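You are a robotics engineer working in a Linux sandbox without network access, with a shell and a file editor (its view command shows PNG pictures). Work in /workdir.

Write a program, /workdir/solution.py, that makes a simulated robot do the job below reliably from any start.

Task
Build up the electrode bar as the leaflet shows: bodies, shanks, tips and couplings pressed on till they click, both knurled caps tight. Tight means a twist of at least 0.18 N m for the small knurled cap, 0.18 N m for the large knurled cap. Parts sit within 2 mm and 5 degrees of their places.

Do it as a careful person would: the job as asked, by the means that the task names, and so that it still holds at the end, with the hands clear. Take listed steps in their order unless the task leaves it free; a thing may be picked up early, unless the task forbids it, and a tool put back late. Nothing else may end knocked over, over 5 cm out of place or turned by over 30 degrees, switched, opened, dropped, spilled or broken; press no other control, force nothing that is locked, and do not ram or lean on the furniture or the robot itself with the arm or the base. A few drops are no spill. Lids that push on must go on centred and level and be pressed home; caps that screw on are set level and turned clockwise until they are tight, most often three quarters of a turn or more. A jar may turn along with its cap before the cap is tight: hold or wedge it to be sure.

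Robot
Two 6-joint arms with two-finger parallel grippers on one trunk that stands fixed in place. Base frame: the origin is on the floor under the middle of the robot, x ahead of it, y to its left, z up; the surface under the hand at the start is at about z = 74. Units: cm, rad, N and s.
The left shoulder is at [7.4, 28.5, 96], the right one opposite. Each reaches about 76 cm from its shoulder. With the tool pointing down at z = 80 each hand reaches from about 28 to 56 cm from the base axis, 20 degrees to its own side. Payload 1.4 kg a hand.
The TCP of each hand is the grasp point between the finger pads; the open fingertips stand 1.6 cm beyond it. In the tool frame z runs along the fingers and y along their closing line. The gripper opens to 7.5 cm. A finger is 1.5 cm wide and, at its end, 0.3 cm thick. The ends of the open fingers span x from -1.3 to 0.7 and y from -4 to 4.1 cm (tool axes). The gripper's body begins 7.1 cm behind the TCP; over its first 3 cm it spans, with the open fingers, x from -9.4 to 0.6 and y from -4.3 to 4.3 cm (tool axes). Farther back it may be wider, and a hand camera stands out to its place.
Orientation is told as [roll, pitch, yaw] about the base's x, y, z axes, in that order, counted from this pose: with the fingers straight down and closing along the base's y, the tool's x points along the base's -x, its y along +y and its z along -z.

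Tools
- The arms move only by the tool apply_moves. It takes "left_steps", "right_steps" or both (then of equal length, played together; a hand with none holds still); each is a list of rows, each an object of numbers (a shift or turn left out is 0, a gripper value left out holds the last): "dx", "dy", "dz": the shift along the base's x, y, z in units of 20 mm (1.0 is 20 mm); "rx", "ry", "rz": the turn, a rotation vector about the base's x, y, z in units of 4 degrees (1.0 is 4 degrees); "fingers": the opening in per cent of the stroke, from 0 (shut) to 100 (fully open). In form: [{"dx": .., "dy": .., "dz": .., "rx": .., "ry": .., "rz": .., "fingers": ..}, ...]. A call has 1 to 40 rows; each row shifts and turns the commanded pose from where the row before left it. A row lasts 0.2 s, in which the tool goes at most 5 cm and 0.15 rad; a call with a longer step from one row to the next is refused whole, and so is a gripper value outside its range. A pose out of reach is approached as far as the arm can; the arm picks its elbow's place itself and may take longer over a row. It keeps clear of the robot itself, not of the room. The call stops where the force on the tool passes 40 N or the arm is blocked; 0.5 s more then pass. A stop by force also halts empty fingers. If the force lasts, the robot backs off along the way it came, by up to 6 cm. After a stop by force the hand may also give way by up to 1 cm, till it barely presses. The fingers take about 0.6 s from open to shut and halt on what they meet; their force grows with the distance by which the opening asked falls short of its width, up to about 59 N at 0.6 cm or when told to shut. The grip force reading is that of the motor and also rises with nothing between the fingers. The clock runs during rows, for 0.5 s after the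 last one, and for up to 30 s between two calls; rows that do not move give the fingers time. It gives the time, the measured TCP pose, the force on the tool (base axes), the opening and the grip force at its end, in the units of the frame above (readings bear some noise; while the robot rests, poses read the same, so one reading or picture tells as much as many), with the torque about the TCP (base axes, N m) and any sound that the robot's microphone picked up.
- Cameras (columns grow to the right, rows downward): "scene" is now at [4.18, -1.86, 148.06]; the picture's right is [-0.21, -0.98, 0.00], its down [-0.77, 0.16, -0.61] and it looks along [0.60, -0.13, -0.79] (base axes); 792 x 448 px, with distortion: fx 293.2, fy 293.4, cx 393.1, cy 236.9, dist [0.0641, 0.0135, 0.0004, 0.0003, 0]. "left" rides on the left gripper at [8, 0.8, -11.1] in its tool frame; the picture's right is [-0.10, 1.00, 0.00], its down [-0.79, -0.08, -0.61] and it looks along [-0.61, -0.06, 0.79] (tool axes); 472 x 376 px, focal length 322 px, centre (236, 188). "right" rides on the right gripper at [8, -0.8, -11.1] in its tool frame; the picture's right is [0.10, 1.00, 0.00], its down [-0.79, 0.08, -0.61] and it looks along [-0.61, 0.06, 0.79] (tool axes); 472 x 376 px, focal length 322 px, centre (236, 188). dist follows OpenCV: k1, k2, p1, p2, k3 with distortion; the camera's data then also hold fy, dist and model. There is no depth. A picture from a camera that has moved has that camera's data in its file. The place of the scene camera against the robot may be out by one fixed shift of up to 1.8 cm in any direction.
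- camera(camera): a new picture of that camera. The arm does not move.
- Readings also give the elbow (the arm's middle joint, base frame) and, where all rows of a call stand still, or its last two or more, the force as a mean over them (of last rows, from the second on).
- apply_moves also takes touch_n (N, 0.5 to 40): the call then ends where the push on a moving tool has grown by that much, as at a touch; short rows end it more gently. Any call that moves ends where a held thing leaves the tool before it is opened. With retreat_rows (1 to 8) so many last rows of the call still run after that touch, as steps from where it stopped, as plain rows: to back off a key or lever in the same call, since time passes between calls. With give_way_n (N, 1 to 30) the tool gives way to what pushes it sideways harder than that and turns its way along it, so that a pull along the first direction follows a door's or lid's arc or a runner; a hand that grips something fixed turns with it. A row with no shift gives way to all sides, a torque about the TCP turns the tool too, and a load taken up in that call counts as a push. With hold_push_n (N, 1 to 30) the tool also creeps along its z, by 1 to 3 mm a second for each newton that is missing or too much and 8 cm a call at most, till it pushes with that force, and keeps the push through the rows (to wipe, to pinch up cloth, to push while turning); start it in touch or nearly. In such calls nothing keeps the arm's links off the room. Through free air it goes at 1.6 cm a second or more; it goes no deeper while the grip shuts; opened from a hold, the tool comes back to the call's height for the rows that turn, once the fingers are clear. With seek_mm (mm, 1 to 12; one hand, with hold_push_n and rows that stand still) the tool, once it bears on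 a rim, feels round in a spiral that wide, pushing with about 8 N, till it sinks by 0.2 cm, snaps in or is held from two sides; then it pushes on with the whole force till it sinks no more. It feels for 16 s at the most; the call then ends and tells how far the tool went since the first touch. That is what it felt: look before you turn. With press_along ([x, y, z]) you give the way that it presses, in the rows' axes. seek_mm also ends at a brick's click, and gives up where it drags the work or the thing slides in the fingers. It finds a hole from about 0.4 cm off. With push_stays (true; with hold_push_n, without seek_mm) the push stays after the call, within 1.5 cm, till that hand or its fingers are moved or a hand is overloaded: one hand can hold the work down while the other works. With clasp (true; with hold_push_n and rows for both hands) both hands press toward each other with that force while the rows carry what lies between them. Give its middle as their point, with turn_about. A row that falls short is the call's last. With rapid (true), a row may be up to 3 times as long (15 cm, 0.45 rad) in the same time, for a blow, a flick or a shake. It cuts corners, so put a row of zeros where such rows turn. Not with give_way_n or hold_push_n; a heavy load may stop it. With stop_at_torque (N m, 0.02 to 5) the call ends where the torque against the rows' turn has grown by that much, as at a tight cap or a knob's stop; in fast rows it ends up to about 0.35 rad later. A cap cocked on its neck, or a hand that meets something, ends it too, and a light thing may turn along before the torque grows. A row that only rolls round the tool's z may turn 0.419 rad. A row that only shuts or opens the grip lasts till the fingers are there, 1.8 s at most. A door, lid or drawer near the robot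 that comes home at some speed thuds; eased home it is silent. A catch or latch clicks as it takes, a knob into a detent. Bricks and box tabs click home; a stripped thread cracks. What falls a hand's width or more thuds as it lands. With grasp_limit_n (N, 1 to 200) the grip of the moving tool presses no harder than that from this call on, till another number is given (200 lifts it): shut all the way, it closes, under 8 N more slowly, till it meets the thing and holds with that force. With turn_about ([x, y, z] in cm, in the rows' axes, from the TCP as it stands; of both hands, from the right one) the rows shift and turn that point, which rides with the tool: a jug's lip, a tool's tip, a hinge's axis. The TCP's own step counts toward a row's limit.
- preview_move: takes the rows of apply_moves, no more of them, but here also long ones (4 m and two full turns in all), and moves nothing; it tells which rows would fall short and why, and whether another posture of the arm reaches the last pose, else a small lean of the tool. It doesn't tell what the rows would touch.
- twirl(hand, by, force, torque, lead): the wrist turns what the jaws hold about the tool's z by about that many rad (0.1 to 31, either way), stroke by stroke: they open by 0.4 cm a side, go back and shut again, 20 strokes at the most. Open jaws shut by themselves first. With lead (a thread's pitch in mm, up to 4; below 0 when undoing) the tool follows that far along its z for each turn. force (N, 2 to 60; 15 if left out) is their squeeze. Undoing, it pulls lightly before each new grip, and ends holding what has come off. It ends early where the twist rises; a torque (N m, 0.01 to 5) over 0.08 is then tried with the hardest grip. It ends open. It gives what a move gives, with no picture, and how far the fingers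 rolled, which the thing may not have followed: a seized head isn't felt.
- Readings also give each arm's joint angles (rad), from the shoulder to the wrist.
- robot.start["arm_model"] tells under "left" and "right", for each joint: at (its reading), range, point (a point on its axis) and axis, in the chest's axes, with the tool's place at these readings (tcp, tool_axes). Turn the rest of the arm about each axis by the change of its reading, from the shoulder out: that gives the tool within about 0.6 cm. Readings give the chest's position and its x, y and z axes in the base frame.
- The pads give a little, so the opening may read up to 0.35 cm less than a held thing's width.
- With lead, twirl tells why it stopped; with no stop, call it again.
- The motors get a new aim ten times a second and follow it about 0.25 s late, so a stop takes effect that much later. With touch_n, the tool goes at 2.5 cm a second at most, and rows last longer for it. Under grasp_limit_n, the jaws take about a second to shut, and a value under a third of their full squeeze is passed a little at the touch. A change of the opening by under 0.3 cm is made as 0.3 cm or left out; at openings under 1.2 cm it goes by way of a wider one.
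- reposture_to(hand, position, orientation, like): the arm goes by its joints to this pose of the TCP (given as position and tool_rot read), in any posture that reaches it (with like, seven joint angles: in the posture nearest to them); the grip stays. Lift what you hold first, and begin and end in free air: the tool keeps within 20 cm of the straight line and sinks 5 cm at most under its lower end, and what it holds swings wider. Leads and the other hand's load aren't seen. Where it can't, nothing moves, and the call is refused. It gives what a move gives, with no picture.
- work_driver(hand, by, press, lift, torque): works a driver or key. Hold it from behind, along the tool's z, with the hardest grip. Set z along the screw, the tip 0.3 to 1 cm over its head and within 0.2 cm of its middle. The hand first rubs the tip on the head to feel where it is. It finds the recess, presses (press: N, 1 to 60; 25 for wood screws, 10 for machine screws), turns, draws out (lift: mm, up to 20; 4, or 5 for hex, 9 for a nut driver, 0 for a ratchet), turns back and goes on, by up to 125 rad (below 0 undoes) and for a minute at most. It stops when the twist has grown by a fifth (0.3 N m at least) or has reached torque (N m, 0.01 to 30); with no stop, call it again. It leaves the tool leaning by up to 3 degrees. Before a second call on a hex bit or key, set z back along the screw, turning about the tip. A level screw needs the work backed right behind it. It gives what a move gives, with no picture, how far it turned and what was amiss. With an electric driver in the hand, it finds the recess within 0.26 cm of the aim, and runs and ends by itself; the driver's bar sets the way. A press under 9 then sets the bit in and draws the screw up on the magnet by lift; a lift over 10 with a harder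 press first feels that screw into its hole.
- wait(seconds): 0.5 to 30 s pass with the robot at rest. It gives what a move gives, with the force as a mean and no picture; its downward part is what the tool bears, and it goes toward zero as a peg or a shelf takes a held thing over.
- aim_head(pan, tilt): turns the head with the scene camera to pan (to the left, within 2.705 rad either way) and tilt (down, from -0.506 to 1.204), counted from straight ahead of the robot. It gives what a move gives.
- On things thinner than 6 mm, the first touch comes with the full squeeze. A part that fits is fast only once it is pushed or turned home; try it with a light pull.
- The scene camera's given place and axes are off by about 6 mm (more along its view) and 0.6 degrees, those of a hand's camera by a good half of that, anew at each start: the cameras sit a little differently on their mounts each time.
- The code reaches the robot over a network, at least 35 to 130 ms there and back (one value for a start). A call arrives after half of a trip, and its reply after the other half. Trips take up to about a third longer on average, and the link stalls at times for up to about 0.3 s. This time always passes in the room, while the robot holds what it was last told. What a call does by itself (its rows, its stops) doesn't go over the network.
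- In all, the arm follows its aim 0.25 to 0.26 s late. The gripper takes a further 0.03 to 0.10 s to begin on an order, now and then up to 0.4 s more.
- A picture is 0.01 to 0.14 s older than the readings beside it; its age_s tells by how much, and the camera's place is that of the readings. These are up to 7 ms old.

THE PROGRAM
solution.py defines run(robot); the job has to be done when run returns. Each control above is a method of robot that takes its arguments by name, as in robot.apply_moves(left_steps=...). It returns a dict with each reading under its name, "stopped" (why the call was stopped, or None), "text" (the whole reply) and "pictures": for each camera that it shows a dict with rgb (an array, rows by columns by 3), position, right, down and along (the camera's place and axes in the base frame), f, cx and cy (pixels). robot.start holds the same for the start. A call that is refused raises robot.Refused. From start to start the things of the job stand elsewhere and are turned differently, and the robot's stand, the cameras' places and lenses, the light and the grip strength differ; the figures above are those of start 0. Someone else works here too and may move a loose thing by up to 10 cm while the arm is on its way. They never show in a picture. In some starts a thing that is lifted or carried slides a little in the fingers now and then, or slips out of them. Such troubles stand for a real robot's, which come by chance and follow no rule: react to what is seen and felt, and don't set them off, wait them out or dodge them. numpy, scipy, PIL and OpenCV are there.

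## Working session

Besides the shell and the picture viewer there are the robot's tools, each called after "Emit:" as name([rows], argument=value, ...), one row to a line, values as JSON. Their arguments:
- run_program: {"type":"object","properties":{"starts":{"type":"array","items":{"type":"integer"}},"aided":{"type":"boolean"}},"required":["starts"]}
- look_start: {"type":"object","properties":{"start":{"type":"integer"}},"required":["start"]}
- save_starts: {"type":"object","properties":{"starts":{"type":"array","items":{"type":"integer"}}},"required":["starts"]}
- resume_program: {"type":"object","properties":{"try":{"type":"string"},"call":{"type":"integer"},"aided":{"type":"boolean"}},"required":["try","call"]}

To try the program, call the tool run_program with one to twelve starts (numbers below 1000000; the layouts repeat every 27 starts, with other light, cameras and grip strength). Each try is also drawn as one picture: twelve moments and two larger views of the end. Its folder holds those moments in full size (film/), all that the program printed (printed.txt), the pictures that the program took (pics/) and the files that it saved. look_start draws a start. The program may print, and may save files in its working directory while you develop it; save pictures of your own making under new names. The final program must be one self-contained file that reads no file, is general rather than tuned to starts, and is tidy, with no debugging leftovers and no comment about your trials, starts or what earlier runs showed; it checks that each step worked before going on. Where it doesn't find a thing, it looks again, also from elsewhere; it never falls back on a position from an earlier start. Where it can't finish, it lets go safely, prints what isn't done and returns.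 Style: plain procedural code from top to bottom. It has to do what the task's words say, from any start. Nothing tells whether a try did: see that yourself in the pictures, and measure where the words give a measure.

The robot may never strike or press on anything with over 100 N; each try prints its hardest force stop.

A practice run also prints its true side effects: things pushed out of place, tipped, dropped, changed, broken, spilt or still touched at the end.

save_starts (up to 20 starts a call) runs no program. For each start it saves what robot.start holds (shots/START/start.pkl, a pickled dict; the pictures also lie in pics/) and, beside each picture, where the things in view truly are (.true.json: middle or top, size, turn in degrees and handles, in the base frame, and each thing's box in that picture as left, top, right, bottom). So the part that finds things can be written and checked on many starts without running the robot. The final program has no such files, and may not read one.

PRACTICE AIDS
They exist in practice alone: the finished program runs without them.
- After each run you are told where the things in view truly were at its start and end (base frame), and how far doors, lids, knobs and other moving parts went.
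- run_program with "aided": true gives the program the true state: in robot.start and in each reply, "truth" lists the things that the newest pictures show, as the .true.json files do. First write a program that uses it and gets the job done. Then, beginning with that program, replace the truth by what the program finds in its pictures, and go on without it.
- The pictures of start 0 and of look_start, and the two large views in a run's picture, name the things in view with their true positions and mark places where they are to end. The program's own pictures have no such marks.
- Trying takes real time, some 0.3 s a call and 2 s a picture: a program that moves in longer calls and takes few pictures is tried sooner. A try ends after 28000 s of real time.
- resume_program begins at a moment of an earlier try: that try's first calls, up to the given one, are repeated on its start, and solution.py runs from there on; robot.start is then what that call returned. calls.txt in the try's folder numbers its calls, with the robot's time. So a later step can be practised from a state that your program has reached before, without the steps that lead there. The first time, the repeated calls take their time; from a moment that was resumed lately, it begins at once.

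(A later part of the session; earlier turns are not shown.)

```bash
cd /workdir; cat src/p3_things.py
```

```text
# ---------------------------------------------------------------------------------------------- things

def turned_shape(colour, *pieces, dip=0.0):
    """A turned part. Each piece is a convex run of (height, radius) from the end that goes in first. Lying, its top may dip."""
    angles = np.arange(20) * np.pi / 10
    ring = np.stack([np.cos(angles), np.sin(angles), 0 * angles], -1) * 1.008
    radius = max(r for piece in pieces for _, r in piece)
    length = max(z for piece in pieces for z, _ in piece)
    lying = [(about(2, yaw) @ about(1, np.pi / 2 + dip), radius - dip / 3) for yaw in np.radians(np.arange(0, 360, 15))]
    return dict(colour=colour, radius=radius, length=length, middle=np.array([0, 0, length / 2]), extent=length,
                pieces=[np.vstack([ring * r + z * UP for z, r in piece]) for piece in pieces],
                drums=np.array([(piece[0][0], piece[-1][0], max(r for _, r in piece)) for piece in pieces]),
                rests=[(np.eye(3), length / 2)] + lying)


def block_shape(colour, size, tilt, yaws):
    half = np.array(size) / 2
    corners = box_corners(-half, half)
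    height = -(corners @ about(1, tilt).T)[:, 2].min()
    return dict(colour=colour, half=half, middle=np.zeros(3), extent=max(size), pieces=[corners],
                rests=[(about(2, yaw) @ about(1, tilt), height) for yaw in np.radians(yaws)])


def drum(low, high, radius):
    return [(low, radius - 0.05), (low + 0.05, radius), (high - 0.05, radius), (high, radius - 0.05)]


def body(r):
    return turned_shape('copper', drum(0, 1.6, 0.78), drum(1.6, 3.58, r), drum(3.58, 4.36, r - 0.35))


def pin(r):
    collar, point = [(1.6, r + 0.35), (1.82, r + 0.35)], [(1.82, r), (3.5, r), (4.17, 0.35 * r)]
    return turned_shape('ceramic', drum(0, 1.6, r), collar, point, dip=0.2)


def cap(r):
    return turned_shape('copper', [(0, r), (2.55, r), (2.8, r - 0.2)])


def shank(length):
    return turned_shape('copper', drum(0, 1.6, 0.78), drum(1.6, length - 1.05, 1.07), drum(length - 1.05, length, 0.7))


def coupling(colour):
    sleeve = [(1.35, 0.9), (1.43, 0.98), (3.4, 0.98), (3.55, 0.83)]
    return turned_shape(colour, drum(0, 1.35, 0.5), sleeve, drum(3.55, 3.98, 0.51), [(3.98, 0.5), (4.03, 0.55), (4.64, 0.55), (4.74, 0.45)])


TIP = turned_shape('copper', [(0, 0.97), (1.6, 0.97), (1.85, 0.9), (2.14, 0.57), (2.28, 0.2)])
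SHAPES = {'leaflet': block_shape('white', (0.3, 42.4, 30), 0.52, np.arange(-30, 31, 3)),
          'white holder': block_shape('white', (11.2, 12, 2.6), 0, np.arange(0, 180, 6)),
          'black holder': block_shape('dark', (10.4, 17, 2.8), 0, np.arange(0, 180, 6)),
          'small body': body(1.28), 'large body': body(1.67),
          'small bush': turned_shape('yellow', drum(0, 2.8, 0.68)), 'large bush': turned_shape('yellow', drum(0, 2.8, 0.88)),
          'small pin': pin(0.28), 'large pin': pin(0.47), 'small cap': cap(1.27), 'large cap': cap(1.67),
          'long tube': turned_shape('beige', drum(0, 7.8, 0.35)), 'short tube': turned_shape('beige', drum(0, 5.8, 0.35)),
          'long shank': shank(7.56), 'short shank': shank(5.56), 'first tip': TIP, 'second tip': TIP,
          'blue coupling': coupling('blue'), 'red coupling': coupling('red')}
HOLDERS = ('white holder', 'black holder')
FURNITURE = ('leaflet', *HOLDERS)
TUBE_HOLES = {'long tube': (-2.8, -6.0), 'short tube': (-2.8, 0.0)}
TUBE_FOOT, HOLDER_TOP = 0.6, 2.8

# The leaflet's order. For each part: its hole, the height of its foot on the bar, how far above
# that it meets what it goes into or over, and how it is fastened.
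STEPS = {'small body': ('SMALL', 2.6, (1.6,), 'press'), 'large body': ('LARGE', 2.6, (1.6,), 'press'),
         'small bush': ('SMALL', 5.2, (1.8,), None), 'large bush': ('LARGE', 5.2, (1.8,), None),
         'small pin': ('SMALL', 6.4, (1.6,), None), 'large pin': ('LARGE', 6.4, (1.6,), None),
         'small cap': ('SMALL', 6.7, (3.9, 1.6), 'screw'), 'large cap': ('LARGE', 6.7, (3.9, 1.6), 'screw'),
         'long tube': ('LONG', 1.3, (2.9, 1.3), None), 'short tube': ('SHORT', 1.3, (2.9, 1.3), None),
         'long shank': ('LONG', 2.6, (6.5, 1.6), 'press'), 'short shank': ('SHORT', 2.6, (4.5, 1.6), 'press'),
         'first tip': ('LONG', 9.2, (0.98,), 'press'), 'second tip': ('SHORT', 7.2, (0.98,), 'press'),
         'blue coupling': ('IN', 2.85, (1.35,), 'press'), 'red coupling': ('OUT', 2.85, (1.35,), 'press')}

THINGS = {}     # for each thing: its shape, its pose and its state (lost, loose, held, set, stuck or mounted)


def holder_of(thing):
    return next((hand for hand, arm in ARM.items() if arm['held'] == thing['name']), None)


def middle_of(thing):
    return thing['pos'] + thing['rot'] @ thing['middle']


def placed(thing, middle, rot, sunk=0.0):
    """A copy of the thing at another pose. So much of its lower end is sunk out of sight."""
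    return dict(thing, pos=middle - rot @ thing['middle'], rot=rot, sunk=sunk)


def pieces_of(thing):
    floor = [-np.inf, -np.inf, thing['sunk'] or -np.inf]
    return [thing['pos'] + np.maximum(piece, floor) @ thing['rot'].T for piece in thing['pieces']]


def stands(thing):
    """Whether the thing is one that stands on the bench rather than lies."""
    return not thing['name'].endswith(('body', 'tube', 'shank', 'coupling'))


def weight_of(thing):
    low, high, radius = thing['drums'].T
    return np.pi * radius ** 2 @ (high - low) * (0.065 if thing['colour'] == 'copper' else 0.02)


def seat_of(name, bar=None):
    """A copy of the part at its place on the bar."""
    hole, height, entries, _ = STEPS[name]
    pos, rot = compose(bar or WORLD['bar'], np.array([0, HOLES[hole][0], height]), np.eye(3))
    sunk = entries[0] if name.endswith(('bush', 'pin')) else max(BAR_TOP - height, 0.0)
    return dict(THINGS[name], pos=pos, rot=rot, sunk=sunk, entries=entries)


def bar_pieces():
    pos, rot = WORLD['bar']
    return [pos + box_corners((*-half, 0), (*half, top)) @ rot.T for half, top in ((BAR_HALF, BAR_TOP), (PLATE_HALF, PLATE_TOP))]


def evidence(view, colour):
    """For each pixel, from -1 to 1: has it this colour? Colours are judged against the bench's."""
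    if 'colours' not in view:
        log = np.log(view['image'] + 10)
        tones = np.stack([log[..., 0] - log[..., 1], log[..., 2] - log[..., 1], log[..., 1]], -1)
        grey = np.median(tones[arm_mask(view) > 0], axis=0)
        bench = (tones[..., 0] < grey[0] - 0.14) & (np.abs(tones[..., 1] - grey[1]) < 0.16) & (tones[..., 2] > 4.1)
        u, v, light = np.moveaxis(tones - (np.median(tones[bench], axis=0) if bench.sum() > 2000 else [-0.24, 0, 4.85]), -1, 0)
        size, hue = np.hypot(u, v), np.degrees(np.arctan2(v, u))

        def tint(low, high, least):
            return np.minimum(np.minimum(hue - low, high - hue) / 5, (size - least) / 0.12)

        neutral = (0.2 - np.hypot(np.maximum(u - 0.25, 0), v)) / 0.08
        olive = np.minimum(tint(-66, -30, 0.18), (0.7 - size) / 0.1)
        brass = np.minimum(tint(-75, -25, 0.33), 0.4)
        white = np.minimum(neutral, np.minimum((u - 0.12) / 0.06, (light + 0.2) / 0.25))
        pale = np.where(np.minimum(neutral, u - 0.12) > 0, light, -1.0).astype(np.float32)
        narrow = pale - cv2.morphologyEx(pale, cv2.MORPH_OPEN, np.ones((29, 29), np.uint8))
        dark = np.minimum(neutral, np.minimum((2.5 * u - light - 0.65) / 0.2, (-0.12 - light) / 0.12))
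        thin = cv2.morphologyEx(light.astype(np.float32), cv2.MORPH_BLACKHAT, cv2.getStructuringElement(cv2.MORPH_ELLIPSE, (17, 17)))
        thin = np.minimum(neutral + 0.5, (thin - np.maximum(0.4 * cv2.dilate(thin, np.ones((5, 5))), 0.2)) / 0.15)
        holder = THINGS['black holder']
        on_dark = grown(paint(np.zeros(u.shape, np.uint8), view, bar_pieces() + pieces_of(holder) * (holder['state'] != 'lost')), 3)
        view['colours'] = dict(
            ceramic=np.where(on_dark, thin, np.maximum(thin, dark)),
            beige=np.minimum(np.minimum(neutral, (u - 0.12) / 0.06), np.minimum((narrow - 0.2) / 0.15, (light + 0.6) / 0.25)),
            copper=np.max([tint(-54, -14, 0.36), olive, np.minimum(white, np.minimum((light - 0.4) / 0.1, 0.4))], axis=0),
            yellow=tint(-90, -54, 0.36), red=np.maximum(tint(-18, 12, 0.6), brass), blue=np.maximum(tint(70, 140, 0.22), brass),
            dark=dark, white=white,
            bench=np.minimum((0.14 - u) / 0.05, (0.14 - np.abs(v)) / 0.05))
    return np.clip(view['colours'][colour], -1, 1).astype(np.float32)


def behind_blocks(points, eye):
    """Which points the bar or a holder hides."""
    boxes = [(WORLD['bar'], np.r_[-BAR_HALF, 0], np.r_[BAR_HALF, BAR_TOP])]
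    boxes += [((box['pos'], box['rot']), -box['half'], box['half']) for box in map(THINGS.get, HOLDERS) if box['state'] != 'lost']
    return np.any([hidden_by_box((points - pos) @ rot, (eye - pos) @ rot, low, high) for (pos, rot), low, high in boxes], axis=0)


def clutter(view, thing):
    """The pixels where the thing can't be told from what else is known, and those where parts or blocks may hide it."""
    alike, parts, blocks = arm_mask(view), *np.zeros((2, *view['image'].shape[:2]), np.uint8)
    bar, plate = bar_pieces()
    paint(alike if thing['colour'] == 'copper' else blocks, view, [bar])
    if thing['colour'] == 'dark':
        alike |= paint(np.zeros_like(blocks), view, [plate]) & ~blocks
    for known in THINGS.values():
        if known['name'] != thing['name'] and known['state'] != 'lost':
            same = known['colour'] in (thing['colour'], 'white' if thing['colour'] in ('dark', 'beige') else '') or known['name'] == 'leaflet'
            paint(alike if same else blocks if known['name'] in HOLDERS else parts, view, pieces_of(known))
    return grown(alike, 2), grown(parts, 1), grown(blocks, 1)


def outline(view, thing):
    """Points along the thing's outline in a picture, their pixels and their outward normals."""
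    hulls = []
    for piece in pieces_of(thing):
        corners = piece[cv2.convexHull(project(view, piece).astype(np.float32), returnPoints=False).ravel()]
        pixels = project(view, corners)
        sides = np.roll(pixels, -1, 0) - pixels
        hulls.append((corners, pixels, unit(sides[:, ::-1] * [1, -1]), np.r_[0, np.cumsum(np.linalg.norm(sides, axis=1))]))
    spacing = max(2.0, sum(hull[3][-1] for hull in hulls) / 200)
    found = []
    for corners, _, normals, run in hulls:
        where = np.interp(np.arange(spacing / 2, run[-1], spacing), run, np.arange(len(run)))
        side = where.astype(int)
        points = corners[side] + (where % 1)[:, None] * (np.roll(corners, -1, 0) - corners)[side]
        pixels = project(view, points)
        beyond = pixels + 1.2 * normals[side]
        free = np.all([((beyond[:, None] - hull[1]) * hull[2]).sum(2).max(1) > 0 for hull in hulls], axis=0)
        found.append((points[free], pixels[free], normals[side][free]))
    return [np.concatenate(column) for column in zip(*found)]


def refine(thing, view, prior, reaches=(0.6, 0.4, 0.25, 0.15, 0.15), mask=None):
    """Moves a copy of the thing till its outline fits. It gets the share of edges that agree, and that was in view."""
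    thing, start = dict(thing, fit=0.0, seen=0.0), thing
    if not in_picture(view, middle_of(thing), thing['extent'] / 2):
        return thing
    image = 20 * evidence(view, thing['colour'])[..., None]
    if mask is None:
        alike, parts, blocks = clutter(view, thing)
        mask = alike | parts | blocks * (thing['colour'] not in ('ceramic', 'beige'))
    grain = max(0.08, thing['extent'] / 60)
    for reach in reaches:
        middle = middle_of(thing)
        points, pixels, normals = outline(view, thing)
        seen = unmasked(mask, pixels) & ('half' in thing or ~behind_blocks(points, view['pos']))
        if seen.sum() < 8:
            return dict(start, fit=0.0, seen=0.0)
        scale = max(1.0, grain * view['f'] / np.linalg.norm(middle - view['pos']))
        shifts, strengths = find_edges(image, pixels[seen], normals[seen], round(scale * reach / 0.08), -np.ones((seen.sum(), 1)))
        slopes = edge_slopes(view, points[seen], normals[seen], middle)
        step, information, fit = robust_step(slopes / scale, shifts / scale, strengths, reach / 0.08, prior, change_of(start, thing))
        thing = dict(changed(thing, step), fit=fit, seen=seen.mean(), information=information)
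    return thing


def sharpen(thing, view, prior, start, mask):
    """Fits a thing that is nearly right to the picture's plain edges, which are finer than those of its colour."""
    for reach in (4, 3, 2, 2):
        points, pixels, normals = outline(view, thing)
        seen = unmasked(mask, pixels) & ~behind_blocks(points, view['pos'])
        if seen.sum() < 8:
            return dict(thing, fit=0.0, seen=0.0)
        shifts, strengths = find_edges(view['image'], pixels[seen], normals[seen], reach, np.zeros((seen.sum(), 3)))
        slopes = edge_slopes(view, points[seen], normals[seen], middle_of(thing))
        step, _, fit = robust_step(slopes, shifts, strengths, reach, prior, change_of(start, thing))
        thing = dict(changed(thing, step), fit=fit, seen=seen.mean())
    return thing


def change_of(thing, moved):
    return np.r_[middle_of(moved) - middle_of(thing), turn_vector(moved['rot'] @ thing['rot'].T)]


def changed(thing, step):
    return placed(thing, middle_of(thing) + step[:3], turn(step[3:]) @ thing['rot'], thing['sunk'])


def in_picture(view, point, radius=0.0):
    depth = (point - view['pos']) @ view['rot'][:, 2]
    return depth > 5 and (np.abs(project(view, point) - view['centre']) < view['centre'] + radius * view['f'] / depth).all()


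def resting_prior(thing, height):
    """How freely a thing at rest may differ from its guessed pose, given how well its height is known."""
    tilt = 0.005 if thing['rot'][2, 2] > 0.8 and not thing['sunk'] else height / 4
    return spread(2, 2, height, tilt, tilt, 0.3)


def weighed(view, thing):
    """The evidence for the thing, without what else is known."""
    alike, parts, blocks = clutter(view, thing)
    image = evidence(view, thing['colour'])
    return np.where(parts | blocks, np.maximum(image, 0), image) * (alike == 0)


def in_reach(points, distance):
    return (points[..., 0] > 22) & (np.hypot(points[..., 0] - 6, np.abs(points[..., 1]) - 30) < distance)


def seeds(view, image, thing, height):
    """The places on the bench where patches of the picture could be the thing."""
    patches = cv2.morphologyEx((image > 0.45).astype(np.uint8), cv2.MORPH_CLOSE, np.ones((3, 3), np.uint8))
    count, labels, stats, _ = cv2.connectedComponentsWithStats(patches)
    depth = cv2.blur(patches.astype(np.float32), (2 * int(thing['extent']) + 3,) * 2)
    for label in np.flatnonzero(stats[:, 4] > 12)[1:]:
        rows, columns = np.nonzero(labels == label)
        weights = depth[rows, columns] ** 4
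        place = at_height(view, np.array([columns @ weights, rows @ weights]) / weights.sum(), height)
        area = stats[label, 4] * (np.linalg.norm(place - view['pos']) / view['f']) ** 2
        if 0.03 < area / thing['extent'] ** 2 < 8 and in_reach(place, 90 if 'half' in thing else 74):
            yield place


def best_rest(thing, seed, views, images):
    """The thing in that resting pose near a seed in which it covers most evidence. That area is its merit."""
    cell = max(0.2, thing['extent'] / 30)
    shift, half = 14, int(0.65 * thing['extent'] / cell) + 6
    grid = np.stack(np.meshgrid(*[np.arange(-half - shift, half + shift + 1) * cell] * 2, [0.0]), -1)[:, :, 0] + seed
    maps = []
    for view, image in zip(views, images):
        if in_picture(view, seed):
            pixels = project(view, grid)
            maps.append((view, sample(image, pixels) * unmasked(np.zeros(image.shape), pixels)))
    maps = sorted(maps, key=lambda pair: -np.abs(pair[1][half:-half, half:-half]).sum())[:3]
    best = dict(thing, merit=0.0)
    for rot, height in thing['rests'] if maps else ():
        usual = (rot[2, 2] > 0.8) == stands(thing) and 'tube' not in thing['name']
        if not (usual or thing['upset']):
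            continue
        guess, score = placed(thing, np.r_[seed[:2], TABLE + height], rot), 0
        for view, flat in maps:
            stencil, down = np.zeros((8 * half + 4,) * 2, np.uint8), view['pos'][2] - seed[2]
            for piece in pieces_of(guess):
                cast = view['pos'] + (piece - view['pos']) * down / np.maximum(view['pos'][2] - piece[:, 2:], 1) - seed
                cv2.fillConvexPoly(stencil, cv2.convexHull(np.rint(32 * (cast[:, :2] / cell + half) + 12).astype(np.int32)), 255, shift=3)
            stencil = cv2.resize(stencil, None, fx=0.25, fy=0.25, interpolation=cv2.INTER_AREA).astype(np.float32) / 255
            cover = cv2.matchTemplate(flat, stencil, cv2.TM_CCORR)
            score = score + (0.9 * cv2.dilate(cover, np.ones((3, 3))) + 0.1 * cover) * cell ** 2 * down / np.linalg.norm(view['pos'] - seed) / len(maps)
        score *= 1 if usual else 0.7
        row, column = np.unravel_index(np.argmax(score), score.shape)
        if score[row, column] > best['merit']:
            best = dict(guess, merit=score[row, column], pos=guess['pos'] + cell * np.array([column - shift, row - shift, 0]))
    return dict(best, fit=None)


def fuse(thing, views, height):
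    """Fits a thing at rest in each picture, and weighs the results."""
    matrix, vector, fits = resting_prior(thing, height), np.zeros(6), [(0.0, 1e-3)]
    for view in views:
        found = refine(thing, view, resting_prior(thing, min(height, 0.15)))
        fits.append((found['fit'], found['seen']))
        if found['fit'] > 0.45 and found['seen'] > 0.3:
            ray = np.r_[middle_of(found) - view['pos'], 0, 0, 0]
            noise = np.diag([(0.006 * np.linalg.norm(ray)) ** 2] * 3 + [0.01 ** 2] * 3) + np.outer(ray, ray) * 0.06 ** 2
            weight = np.linalg.inv(np.linalg.inv(found['information'] + spread(9, 9, 9, 2, 2, 2)) + noise)
            matrix, vector = matrix + weight, vector + weight @ change_of(thing, found)
    fit, seen = np.transpose(fits)
    return dict(changed(thing, np.linalg.solve(matrix, vector)), fit=fit @ seen ** 2 / (seen @ seen), seen=seen.max())


def near_blocks(points):
    """Whether any of these points is over or beside the bar's plate or a holder."""
    areas = [(WORLD['bar'], PLATE_HALF)] + [((THINGS[name]['pos'], THINGS[name]['rot']), THINGS[name]['half'][:2]) for name in HOLDERS]
    return any((np.abs(((points - pos) @ rot)[..., :2]) < half + 0.8).all(-1).any() for (pos, rot), half in areas)


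def settle(thing, views):
    """Refines a thing that was just found. It may lie on a block, and either way round."""
    along = thing['pos'] + np.outer(np.linspace(0, 2, 5), thing['rot'] @ thing['middle'])
    height = 0.5 if 'drums' in thing and not thing['sunk'] and near_blocks(along) else 0.05
    found = dict(fuse(thing, views, height), lead=1.0)
    if len(thing['pieces']) > 1 and abs(thing['rot'][2, 2]) < 0.5:
        back = fuse(placed(found, middle_of(found), found['rot'] @ about(0, np.pi)), views, height)
        found = dict(back if back['fit'] > found['fit'] else found, lead=abs(back['fit'] - found['fit']))
    return found


def in_holder(tubes):
    """The tubes in their holes of the black holder, which may stand either way round."""
    holder = THINGS['black holder']
    for tube, way in product(tubes, (1, -1) if holder['state'] != 'lost' else ()):
        foot = np.r_[holder['pos'][:2] + way * holder['rot'][:2, :2] @ TUBE_HOLES[tube['name']], TABLE + TUBE_FOOT]
        yield dict(tube, pos=foot, rot=np.eye(3), sunk=HOLDER_TOP - TUBE_FOOT, merit=50.0, fit=None)


def standing(pins, views, images):
    """The pins at the places where most pictures show a thin, dark upright."""
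    votes = weights = 0
    for view, image in zip(views, images):
        image = cv2.dilate(image, np.ones((3, 3)))
        for level in np.arange(0.9, 4.2, 0.6):
            places = bench_grid(TABLE + level, 0.3)
            vote = laid_out(view, image, places) * (np.linalg.norm(places - view['pos'], axis=-1) < 50)
            votes, weights = votes + vote, weights + np.abs(vote)
    votes = cv2.blur(votes / (weights + 6), (2, 2)) * in_reach(places, 74)
    ring = cv2.circle(np.zeros((11, 11), np.uint8), (5, 5), 5, 1)
    votes -= 0.7 * cv2.dilate(votes, ring)
    for _ in range(6):
        best = np.unravel_index(np.argmax(votes), votes.shape)
        for pin, foot in product(pins, (0, PLATE_TOP) if near_blocks(places[best]) else (0,)):
            yield dict(pin, pos=np.r_[places[best][:2], TABLE + foot], rot=np.eye(3), sunk=0.0, merit=5 * votes[best], fit=None)
        votes[np.linalg.norm(places - places[best], axis=-1) < 2] = -1


def search(names, views):
    """Looks for lost things in these pictures, the plainest first."""
    for colour in dict.fromkeys(THINGS[name]['colour'] for name in names):
        guesses = {}
        while lost := [THINGS[name] for name in names if THINGS[name]['state'] == 'lost' and THINGS[name]['colour'] == colour]:
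            images = [weighed(view, lost[0]) for view in views]
            height = TABLE + lost[0]['rests'][-1][1]
            for guess in in_holder(lost) if colour == 'beige' else standing(lost, views, images) if colour == 'ceramic' else ():
                guesses.setdefault((guess['name'], *guess['pos']), guess)
            for place in [place for view, image in zip(views, images) for place in seeds(view, image, lost[0], height)]:
                for thing in lost:
                    if all(np.linalg.norm(place - key[1:]) > 1.8 for key in guesses if key[0] == thing['name']):
                        guesses[(thing['name'], *place)] = best_rest(thing, place, views, images)
            while guesses:
                key = max(guesses, key=lambda key: guesses[key]['merit'])
                found = guesses[key]
                if found['merit'] <= 0.2 or found['fit'] is not None:
                    break
                found = settle(found, views)
                guesses[key] = dict(found, merit=found['merit'] * found['fit'] ** 2 * (found['fit'] > 0.5 and found['seen'] > 0.4))
            if not guesses or found['merit'] <= 0.2:
                break
            THINGS[found['name']].update(found, state='loose', examined=False)
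            guesses = {key: guess for key, guess in guesses.items() if key[0] != found['name']
                       and np.linalg.norm(middle_of(guess) - middle_of(found)) > (guess['extent'] + found['extent']) / 2 + 1}
```

```bash
cd /workdir; cat src/p4_room.py src/p5_plan.py
```

```text
# ---------------------------------------------------------------------------------------------- room to move

MAP_CORNER, MAP_CELL, MAP_SIZE = np.array([10.0, -85.0]), 0.2, (450, 800)
MAP_RINGS = np.array([0, 0.2, 0.4, 0.6, 1.0, 1.4, 2.0])


def surface(piece, spacing):
    """Points spread over a convex piece."""
    shares = np.array([(i, j, 12 - i - j) for i in range(13) for j in range(13 - i)]) / 12
    points = np.vstack([piece, (shares @ piece[ConvexHull(piece).simplices]).reshape(-1, 3)])
    kept = []
    while len(points):
        kept.append(points[0])
        points = points[np.linalg.norm(points - points[0], axis=1) > 0.8 * spacing]
    return np.array(kept)


def hand_point_table():
    """Points on the shut hand: x, y, z, the side to which they open, and the room that they need."""
    rows = []
    for i, piece in enumerate(hand_pieces(0, True)):
        spacing, margin = (0.55, 0.12) if i < 2 else (1.2, 0.4) if i < 4 or i > 8 else (2.0, 0.7)
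        rows += [(*point, (1 - 2 * (i % 2)) * (i < 6), margin) for point in surface(piece, spacing)]
    return np.array(rows)


HAND_POINTS = hand_point_table()


def hand_points(gap):
    return HAND_POINTS[:, :3] + np.multiply.outer(gap, np.outer(HAND_POINTS[:, 3], [0, 0.5, 0])), HAND_POINTS[:, 4]


def carried(pos, rot, points):
    """Points given in a frame, for one pose of it or an array of poses."""
    return pos[..., None, :] + points @ np.swapaxes(rot, -1, -2)


def map_bench(without=()):
    """Maps the height of all that stands on the bench, and the highest within some distances."""
    heights = np.zeros(MAP_SIZE, np.float32)
    standing = [thing for thing in THINGS.values() if thing['state'] not in ('lost', 'held') and thing['name'] not in without]
    for piece in bar_pieces() + [piece for thing in standing for piece in pieces_of(dict(thing, sunk=0.0))]:
        cells = (piece[:, :2] - MAP_CORNER) / MAP_CELL
        low, high = np.clip([np.floor(cells.min(0)), np.ceil(cells.max(0)) + 1], 0, MAP_SIZE).astype(int)
        places = np.stack(np.meshgrid(*map(np.arange, low, high), indexing='ij'), -1) * MAP_CELL + MAP_CORNER
        sides, faces = ConvexHull(piece[:, :2]).equations, ConvexHull(piece).equations
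        faces = faces[faces[:, 2] > 0.05]
        inside = (places @ sides[:, :2].T + sides[:, 2] < 0.05).all(-1)
        top = ((places @ faces[:, :2].T + faces[:, 3]) / -faces[:, 2]).min(-1)
        window = heights[low[0]:high[0], low[1]:high[1]]
        window[:] = np.maximum(window, top * inside)
    WORLD['heights'] = np.stack([grown(heights, round(ring / MAP_CELL)) for ring in MAP_RINGS], -1)


def heights_at(points):
    index = np.clip(np.rint((points[..., :2] - MAP_CORNER) / MAP_CELL).astype(int), 0, np.array(MAP_SIZE) - 1)
    return index[..., 0], index[..., 1]


def in_sight(points, eyes):
    """Which points are not hidden from these eyes by what stands on the bench."""
    between = [points + step * unit(eyes - points) for step in (1.5, 3, 5)]
    return np.all([on_ray[..., 2] > WORLD['heights'][(*heights_at(on_ray), 0)] for on_ray in between], axis=0)


def room_of(points, margins):
    """For each point, how much more room it has than it needs: to the things, and to the bench."""
    rows, columns = heights_at(points)
    near = points[..., 2] < WORLD['heights'][rows, columns, -1] + 2
    above = points[near][:, 2:] - WORLD['heights'][rows[near], columns[near]]
    distance = np.full(near.shape, 2.0)
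    distance[near] = np.hypot(np.maximum(above, 0), np.r_[0, MAP_RINGS[1:] + MAP_RINGS[:-1]] / 2).min(1) + 0.3 * np.minimum(above[:, 0], 0)
    return np.array([distance, points[..., 2] - TABLE]) - margins


def hand_room(pos, rot, gap, load=None):
    points, margins = hand_points(gap)
    if load is not None:
        extra = carried(*load['grasp'], np.vstack(load['pieces'])[::3])
        points, margins = np.vstack([points, extra]), np.r_[margins, np.full(len(extra), 0.3)]
    return room_of(carried(pos, rot, points), margins).min(-1)


def room_between_hands(pos, rot, gap, other_gap):
    """The spare room of a hand at poses given in the other hand's tool frame."""
    points, margins = hand_points(gap)
    points = carried(pos, rot, points).astype(np.float32)
    planes = [np.unique(ConvexHull(piece).equations.round(4), axis=0).astype(np.float32) for piece in hand_pieces(other_gap, True)]
    return (np.min([(points @ faces[:, :3].T + faces[:, 3]).max(-1) for faces in planes], axis=0) - margins).min(-1)


def room_between_arms(hand, q, other_q):
    """The spare room between the arms' links."""
    links = []
    for name, angles in ((hand, q), (OTHER[hand], other_q)):
        _, rot, joints, _ = true_chain(name, angles)
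        ends = np.vstack([joints[1:5], joints[4] + 6 * rot[:, 2]])
        links.append(np.vstack([np.linspace(a, b, 5) for a, b in zip(ends, ends[1:])]))
    return np.linalg.norm(links[0][:, None] - links[1], axis=2).min() - 13


def relative(frame, pos, rot):
    """Poses as seen from a frame."""
    return (pos - frame[0]) @ frame[1], frame[1].T @ rot


def compose(frame, pos, rot):
    return frame[0] + (frame[1] @ pos[..., None])[..., 0], frame[1] @ rot


def inverted(pos, rot):
    return -pos @ rot, rot.T


def backed(pos, rot, distance):
    """Tool poses drawn back along the fingers."""
    return pos - distance * rot[..., 2], rot


def room_on_the_way(hand, stations, gaps):
    """The spare room, at any of these openings, as the hand's joints move evenly from station to station."""
    other = ARM[OTHER[hand]]
    angles = [readings_for(hand, *station) for station in stations]
    angles = np.vstack([np.linspace(a, b, int(np.abs(b - a).max() / 0.04) + 2) for a, b in zip(angles, angles[1:])])
    pos, rot = (np.array(column) for column in zip(*(true_chain(hand, q)[:2] for q in angles)))
    room = np.min([hand_room(pos, rot, gap, THINGS.get(ARM[hand]['held'])) for gap in gaps], axis=(0, 1))
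    if np.linalg.norm(pos - pose(OTHER[hand])[0], axis=1).min() < 50:
        room = np.minimum(room, room_between_hands(*relative(pose(OTHER[hand]), pos, rot), max(gaps), other['gap']))
    return np.minimum(room, [room_between_arms(hand, q, other['q']) for q in angles])


def parking(hand):
    return np.array([20, 48 * SIDE[hand], 100.0]), tool_rotation(0.5 * SIDE[hand])


def lifted(hand, station):
    """Stations above or behind a station that the arm reaches, the nearest first."""
    pos, rot = station
    inward = unit(np.array([6, 30 * SIDE[hand], pos[2]]) - pos)
    options = [pos + shift for shift in (6 * UP, -6 * rot[:, 2], 6 * UP + 5 * inward, 12 * UP + 4 * inward, 10 * UP + 12 * inward)]
    return [[]] + [[(option, rot)] for option in options if ease(hand, option, rot) > -0.2]


def shunned(hand, pos, rot):
    """A cost for poses like those in which something has gone wrong."""
    return sum(3 * (np.linalg.norm((pos - at)[:, :2], axis=1) < 5) * np.exp(-2 * ((rot - turned) ** 2).sum((1, 2)))
               for name, at, turned in WORLD['failed'] if name == hand)


def travel(hand, pos, rot, gap=None):
    """Takes the hand to a pose by a way that is clear."""
    arm, start, goal = ARM[hand], pose(hand), (pos, rot)
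    WORLD['aim'] = (hand, pos, rot)
    gaps = [arm['gap']] if gap is None else np.linspace(arm['gap'], gap, int(abs(gap - arm['gap']) / 2) + 2)
    home = [(np.array([30, 22 * SIDE[hand], 96.0]), tool_rotation(-0.3 * SIDE[hand]))]
    ways = [first + between + last for between in ([], home) for first in lifted(hand, start) for last in lifted(hand, goal)]
    best = (-np.inf, [], 0.0)
    for way in sorted(ways, key=lambda way: len(way) + 3 * any(station is home[0] for station in way)):
        room = room_on_the_way(hand, [start, *way, goal], gaps)
        ramp = 0.15 * np.arange(len(room))
        needed = np.minimum(1.25, np.minimum(room[0] + ramp, room[-1] + ramp[::-1]))
        best = max(best, ((room - needed).min(), way, (room - np.minimum(needed, 0.4 * needed)).min()), key=lambda option: option[0])
        if best[0] > -0.1:
            break
    if best[2] < -0.35:
        raise Trouble(f'the {hand} hand has no clear way')
    angles = [arm['q']] + [readings_for(hand, *station) for station in (*best[1], goal)]
    arm['trim'] = np.zeros(6)
    must(play(hand, [step for a, b in zip(angles, angles[1:]) for step in jointwise(hand, a, b)] + [command_for(hand, angles[-1])], gap))
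    if np.abs(arm['q'] - angles[-1]).max() > 0.05:
        print('  resync', fmt(np.degrees(arm['q'] - angles[-1])))  #D
        stay(hand)
        arm['command'] = command_for(hand, arm['q'])
        must(move(hand, pos, rot, pause=1))


def park(hand):
    if np.linalg.norm(pose(hand)[0] - parking(hand)[0]) > 4:
        travel(hand, *parking(hand))


def viewpoint(hand, points, distance, earlier=(), gap=0.0):
    """The tool pose from which the hand's camera shows these points best, and from another side than before."""
    yaw, lean, roll, ray = (a.ravel() for a in np.meshgrid(np.arange(-160, 161, 16), np.arange(-24, 49, 12), (-15, 0, 15), (0.25, 0.45)))
    rot = tool_rotation(*np.radians([yaw, lean, roll]))
    rays = (rot @ np.stack([-np.sin(ray), 0 * ray, np.cos(ray)], -1)[..., None])[..., 0]
    mount, target = ARM[hand]['mount'], points.mean(0)
    rot, rays, far = np.tile(rot, (3, 1, 1)), np.tile(rays, (3, 1)), np.repeat([1, 1.25, 1.6], len(rot))
    eyes = target - distance * far[:, None] * rays
    pos = eyes - rot @ mount[0]
    reached = (ease(hand, pos, rot) > 0.2) & (pos[:, 0] > 20)
    pos, rot, rays, far, eyes = (a[reached] for a in (pos, rot, rays, far, eyes))
    camera = dict(WORLD['lens'][hand], pos=mount[0], rot=mount[1])
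    mask = grown(paint(np.zeros(camera['size'], np.uint8), camera, hand_pieces(gap, False)), 10)
    shown = unmasked(framed(mask), project(camera, (points - pos[:, None]) @ rot)) & in_sight(points, eyes[:, None])
    cost = 5 * (1 - shown.mean(1)) + 2 * (far - 1) + 3 * np.maximum(0.8 + rays[:, 2], 0) + shunned(hand, pos, rot)
    cost += 0.15 * np.linalg.norm(readings_for(hand, pos, rot) - ARM[hand]['q'], axis=1)
    for view in earlier:
        cost += 1.2 * np.exp(-(np.linalg.norm(rays - unit(target - view['pos']), axis=1) / 0.4) ** 2)
        cost += 0.5 * np.exp(-(np.linalg.norm(rot[:, :, 1] - view['tools'][view['name']][1][:, 1], axis=1) / 0.7) ** 2) if view['name'] == hand else 0
    for i in np.argsort(cost)[:200]:
        if min(hand_room(pos[i], rot[i], max(gap, 3), THINGS.get(ARM[hand]['held']))) > 1.0 and pos[i][2] > TABLE + 7:
            return pos[i], rot[i]
    raise Trouble(f'the {hand} hand finds no place to look from')


# ---------------------------------------------------------------------------------------------- planning

BACK_OFF = 3.5
REGRIP_COST = 2.0
CHANCE = np.random.default_rng(0)
SLANTS = np.radians([0, 10, 20, 30, 40, 48, 55, 68, 90, 112, 125, 138, -12, -25, -40, -48, -55, -68, -90, -112, -125, -138])
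ALL_ROUND, LEVEL = np.radians(np.arange(0, 360, 10)), np.radians([90, -90])
PAD = np.array([[0.5, 0, 1.6], [-0.65, 0, 1.6], [-3.1, 0, -1.2], [0.6, 0, -1.2]])


def grip_drum(thing):
    """The stretch of a part that the fingers take: its low end, its high end and its radius."""
    return thing['drums'][-1] - [0, 0.4, 0] if 'pin' in thing['name'] else max(thing['drums'], key=lambda drum: drum[2])


def grasps_of(thing):
    """The ways to hold a part: its pose in the tool frame, the slant of its axis there, and a cost."""
    low, high, radius = grip_drum(thing)
    axis_points = np.arange(low + 0.025, high, 0.05)
    grasps = []
    for slant in SLANTS:
        rot = about(1, slant + np.pi)
        across = rot[:, 0] * np.sign(rot[2, 0])
        overhang = ((PAD[:2] - [-0.15, 0, 1.6]) @ across).max()
        steep = abs(slant) > 0.8
        for beyond in np.unique(np.minimum((0.85, 0.6, 0.3), thing['radius'] - 0.15)) if steep else (0.7,):
            options = []
            for level in np.arange(high + 0.2, low - 0.1, -max(0.25, (high - low) / 12)):
                pos = np.array([-0.15, 0, 1.6 - ((beyond - overhang) / across[2] if steep else 0.62)]) - level * rot[:, 2]
                x, _, z = (pos + axis_points[:, None] * rot[:, 2]).T
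                touching = axis_points[(z < 1.6) & (x < 0.5) & (x > -0.6 - 0.9 * (1.55 - z))]
                clear = 'pin' not in thing['name'] or ((PAD - pos) @ rot[:, 2]).min() > low + 0.35
                if len(touching) >= (12 if radius > 0.5 else 6) and touching.max() - level < 2.6 and clear:
                    cost = 2.5 * max(0, 1.35 - 0.05 * len(touching))
                    cost += steep * (0.2 * abs(touching.mean() - thing['length'] / 2) + 2 * max(0.7 - beyond, 0))
                    options.append(dict(pose=(pos, rot), slant=slant, level=level, width=2 * radius, cost=cost))
            if options:
                best = int(np.argmin([option['cost'] + 0.01 * abs(option['level'] - high + 1.2) for option in options]))
                grasps += [options[i] for i in sorted({0, best // 3, 2 * best // 3, best, (best + len(options)) // 2})]
    return grasps


def present_grasp(thing):
    return dict(pose=thing['grasp'], slant=np.inf, level=0.0, width=ARM[holder_of(thing)]['gap'] + 0.1, cost=0.0)


def askew(grasp):
    return abs(grasp[1][1, 2]) > 0.2


def holds(hand, places, grasps, lift, turns=ALL_ROUND, dip=0.0):
    """For each place of a part, each grasp and each turn round its axis: the cost, the tool's pose and the opening.

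    The hand must be able to lift the part by so much, and its shut fingers must have room to dip by so much.
    """
    frames = np.array([place['rot'] if place['rot'][2, 2] > 0.9 else axis_frame(place['rot'][:, 2]) for place in places])[:, None, None] @ about(2, turns)
    shift, spin = (np.array(column)[:, None] for column in zip(*(inverted(*grasp['pose']) for grasp in grasps)))
    pos, rot = compose((np.array([place['pos'] for place in places])[:, None, None], frames), shift, spin)
    cost, gaps = np.full(pos.shape[:3], np.inf), np.zeros(pos.shape[:3])
    index = np.nonzero((rot[..., 2, 2] < -0.5) & (np.abs(rot[..., 2, 1]) < 0.4))
    spare_reach = np.minimum(ease(hand, pos[index], rot[index]), ease(hand, pos[index] + lift * UP, rot[index]) + 0.1)
    index, spare_reach = tuple(i[spare_reach > 0] for i in index), spare_reach[spare_reach > 0]
    p, r, width = pos[index], rot[index], np.array([grasp['width'] for grasp in grasps])[index[1]]
    base = 2 * np.maximum(1 - spare_reach, 0) ** 2 + 2 * (1 + r[:, 2, 2]) + 6 * r[:, 2, 1] ** 2 + shunned(hand, p, r)
    todo = np.ones(len(p), bool)
    for spare, extra in ((1.3, 0), (0.7, 0.8)):
        gap = np.maximum(width + spare, 1.3)
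        things, bench = np.full((2, len(p)), -1.0)
        things[todo], bench[todo] = hand_room(p[todo], r[todo], gap[todo])
        clear = (things > 0) & (bench > 0)
        things[clear] = np.minimum(things[clear], hand_room(*backed(p[clear], r[clear], 0.5 * BACK_OFF), gap[clear])[0])
        things[clear] = np.minimum(things[clear], hand_room(p[clear] - dip * UP, r[clear], width[clear])[0] + 0.15)
        total = base + extra + 5 * np.maximum(0.6 - things, 0) ** 2 + 3 * np.maximum(0.25 - bench, 0)
        better = (things > 0) & (bench > 0) & (total < cost[index])
        chosen = tuple(i[better] for i in index)
        cost[chosen], gaps[chosen] = total[better], gap[better]
        todo = (np.minimum(things, 3 * bench) > -0.4) & (np.minimum(things, 3 * bench) < 0.3)
    return dict(hand=hand, grasps=grasps, cost=cost + np.array([[grasp['cost']] for grasp in grasps]), pos=pos, rot=rot, gap=gaps)


def hold_in(table, place, grasp, turn_index=None):
    """One hold out of a table, at its best turn unless one is given."""
    at = place, grasp, table['cost'][place, grasp].argmin() if turn_index is None else turn_index
    return dict(hand=table['hand'], grasp=table['grasps'][grasp], cost=table['cost'][at], gap=table['gap'][at],
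                tool=(table['pos'][at], table['rot'][at]))


def shifting_hold(hand, thing):
    """A hold that only serves to get a part out of a tight spot or in from afar. It may be askew or by the ends.

    It is bred from random ones: the tool's yaw, lean and roll, a point of the part's axis and its place on the pads.
    """
    skin = carried(thing['pos'], thing['rot'], np.vstack([surface(piece, 0.3) for piece in thing['pieces']]))
    axis = thing['rot'][:, 2]
    lowest = max(thing['sunk'], 1.7 * ('pin' in thing['name'] and axis[2] > 0.8)) + 0.5
    low, high = np.array([(-4, -0.6, -0.8, lowest, -1.0, 0.1), (4, 1.15, 0.8, thing['length'] - 0.3, 0.4, 1.2)])
    tries = CHANCE.uniform(low, high, (60000, 6))
    for scatter in (0.06, 0.04, 0.03, 0.02, 0.01, 0):
        rot = tool_rotation(*tries[:, :3].T)
        pos = thing['pos'] + tries[:, 3:4] * axis - tries[:, 4:5] * rot[..., 0] - (1.6 - tries[:, 5:]) * rot[..., 2]
        spare_reach = np.minimum(ease(hand, pos, rot), ease(hand, pos + lift_of(thing) * UP, rot))
        kept = np.flatnonzero(spare_reach > -0.3)[:2500]
        if not len(kept):
            return dict(cost=np.inf)
        tries, pos, rot, spare_reach = tries[kept], pos[kept], rot[kept], spare_reach[kept]
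        x, y, z = np.moveaxis((skin - pos[:, None]) @ rot, -1, 0)
        between = (z < 1.6) & (x < 0.7) & (x > -0.85 - 0.9 * (1.6 - z))
        sides = np.array([(y * between).min(1), (y * between).max(1)])
        pos, width = pos + sides.mean(0)[:, None] * rot[..., 1], np.ptp(sides, axis=0)
        room = np.min([*hand_room(pos, rot, width + 0.8), *hand_room(*backed(pos, rot, 2), width + 0.8), STROKE - 0.8 - width], axis=0)
        grip = np.min([tries[:, 5], 0.5 - tries[:, 4], (tries[:, 4] + 0.6 + 0.9 * tries[:, 5]) / 1.35], axis=0)
        skew = np.arcsin(np.minimum(np.abs(rot[..., 1] @ axis), 1))
        cost = (2 * np.maximum(1 - spare_reach, 0) ** 2 + 8 * np.maximum(0.5 - room, 0) ** 2 + 30 * np.maximum(-room, 0)
                + 20 * np.maximum(0.5 - grip, 0) ** 2 + 2 * np.sin(2 * skew) + (0.5 + 20 * abs(axis[2])) * skew
                + 6 * rot[:, 2, 1] ** 2 + 0.3 * np.abs(tries[:, 3] - thing['length'] / 2) + shunned(hand, pos, rot))
        order = np.argsort(cost)[:60]
        tries = np.vstack([tries[order], np.clip(CHANCE.normal(np.tile(tries[order], (25, 1)), scatter * (high - low)), low, high)])
    i = order[0]
    print('  shifting', hand, 'reach %.2f room %.2f grip %.2f skew %.0f width %.1f' % (spare_reach[i], room[i], grip[i], np.degrees(skew[i]), width[i]), fmt(np.degrees(tries[0, :3])), fmt(tries[0, 3:]))  #D
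    grasp = dict(pose=relative((pos[i], rot[i]), thing['pos'], thing['rot']), slant=np.nan, level=tries[0, 3], width=width[i])
    return dict(hand=hand, grasp=grasp, cost=cost[i] if room[i] > -0.11 else np.inf, gap=width[i] + 0.8, tool=(pos[i], rot[i]))


def free_places(thing):
    """The part at poses in which it could rest on the bench with room round it, and a cost for each."""
    grid = np.stack(np.meshgrid(np.arange(27, 68, 3.0), np.arange(-57, 57, 3.0)), -1).reshape(-1, 2)
    inside = -(grid @ WORLD['floor'][:, :2].T + WORLD['floor'][:, 2]).max(1)
    taken = cv2.distanceTransform((WORLD['heights'][..., 0] == 0).astype(np.uint8), cv2.DIST_L2, 3) * MAP_CELL
    room = taken[heights_at(grid)] - thing['length'] / 2
    costs = 0.2 * np.maximum(5 - inside, 0) + 0.25 * np.maximum(4 - room, 0) + 0.008 * np.linalg.norm(grid - middle_of(thing)[:2], axis=1)
    spots = [i for i in np.argsort(costs) if inside[i] > 0 and room[i] > 1.5][:90]
    if not spots:
        raise Trouble(f"there is no free place for the {thing['name']}")
    rests = [(rot, height, 3.0 * stands(thing)) for rot, height in thing['rests'][1::2]]
    rests += [(about(2, yaw), thing['length'] / 2, 0.0) for yaw in ALL_ROUND[:18:2] if stands(thing)]
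    places = [placed(thing, np.r_[grid[i], TABLE + height], rot) for i in spots for rot, height, _ in rests]
    return places, np.array([costs[i] + extra for i in spots for *_, extra in rests])


def lever(pos, rot):
    """How far the wrist's first joint is to the side of a tool that pushes down."""
    return np.linalg.norm((rot @ (WRIST_TO_TCP + [0, 0, WRIST]))[..., :2], axis=-1)


def pressing_hold(thing):
    """The hold in which a part on the bar is best pushed down."""
    map_bench([thing['name']])
    grasps, options = [grasp for grasp in grasps_of(thing) if abs(grasp['slant']) < 0.9], []
    for hand in ARM:
        table = holds(hand, [thing], grasps, 0, dip=0.6)
        table['cost'] += 0.25 * lever(table['pos'], table['rot'])
        options.append(hold_in(table, 0, table['cost'][0].min(1).argmin()))
    return min(options, key=lambda hold: hold['cost'])


def turning_hold(thing):
    """The hold from which a cap is best turned clockwise, and the angle of the stroke."""
    map_bench([thing['name']])
    grasps, options = [grasp for grasp in grasps_of(thing) if abs(grasp['slant']) < 0.6], []
    for hand in ARM:
        table = holds(hand, [thing], grasps, 0, dip=0.6)
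        for steps in (3, 6, 9, 12):
            worst = np.max([np.roll(table['cost'][0], i, 1) for i in range(steps + 1)], axis=0)
            worst += np.array([[2 * abs(grasp['slant']) + 12 / steps] for grasp in grasps])
            hold = hold_in(table, 0, *np.unravel_index(worst.argmin(), worst.shape))
            options.append((dict(hold, cost=worst.min()), ALL_ROUND[steps]))
    return min(options, key=lambda option: option[0]['cost'])


def lift_of(thing):
    """How far a part must be lifted to come free."""
    seat = seat_of(thing['name'])
    return 2 + (seat['entries'][0] if np.linalg.norm((thing['pos'] - seat['pos'])[:2]) < 1 else thing['sunk'])


def plan(thing, seat, holder):
    """The next leg of the cheapest way to get a part to its seat: the hold that takes it, the one that leaves it, and where."""
    map_bench([thing['name']])
    grasps = grasps_of(thing) + ([present_grasp(thing)] if holder else [])
    picks = [holds(hand, [thing], grasps, lift_of(thing)) for hand in ARM]
    dip = 0.4 * bool(STEPS[thing['name']][3])
    finals = [holds(hand, [dict(seat, pos=seat['pos'] + (0.4 - dip) * UP)], grasps, seat['entries'][0] + 1.5, dip=dip) for hand in ARM]
    pick_cost, final_cost = (np.array([table['cost'][0].min(1) for table in tables]) for tables in (picks, finals))
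    if holder:
        pick_cost[:] = np.inf
        pick_cost[list(ARM).index(holder), -1] = 0
        final_cost[:, -1] += np.inf if askew(thing['grasp']) else 0
    h, g = np.unravel_index(np.argmin(pick_cost + final_cost), pick_cost.shape)
    best = dict(cost=pick_cost[h, g] + final_cost[h, g], pick=hold_in(picks[h], 0, g), drop=hold_in(finals[h], 0, g), place=None)
    if best['cost'] > pick_cost.min() + final_cost.min() + REGRIP_COST + 1:
        places, place_cost = free_places(thing)
        resting = np.min([holds(hand, places[::13], grasps, 2, LEVEL)['cost'].min((0, 2)) for hand in ARM], axis=0)
        slants = np.array([grasp['slant'] for grasp in grasps])
        scores = [np.where(slants == slant, cost + np.minimum(resting, 20), np.inf) for cost in (*pick_cost, *final_cost) for slant in set(slants)]
        useful = sorted({int(score.argmin()) for score in scores if np.isfinite(score.min())})
        tables = [holds(hand, places, [grasps[g] for g in useful], 2, LEVEL) for hand in ARM]
        rest_cost = np.array([table['cost'].min(2) for table in tables])
        to_go = (rest_cost + final_cost[:, None, useful]).min((0, 2))
        for _ in range(3):
            leaving = rest_cost + (to_go + place_cost)[:, None] + REGRIP_COST
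            to_go = np.minimum(to_go, (rest_cost + leaving.min(1, keepdims=True)).min((0, 2)))
        total = leaving + pick_cost[:, None, useful]
        h, p, g = np.unravel_index(np.argmin(total), total.shape)
        if total[h, p, g] < best['cost']:
            best = dict(cost=total[h, p, g], pick=hold_in(picks[h], 0, useful[g]), drop=hold_in(tables[h], p, g), place=places[p])
    if not holder and best['cost'] > final_cost.min() + 8:
        shift = min((shifting_hold(hand, thing) for hand in ARM), key=lambda hold: hold['cost'])
        if shift['cost'] + 2 < best['pick']['cost'] or np.isinf(best['cost']):
            best.update(cost=shift['cost'], pick=shift)
    return best
```

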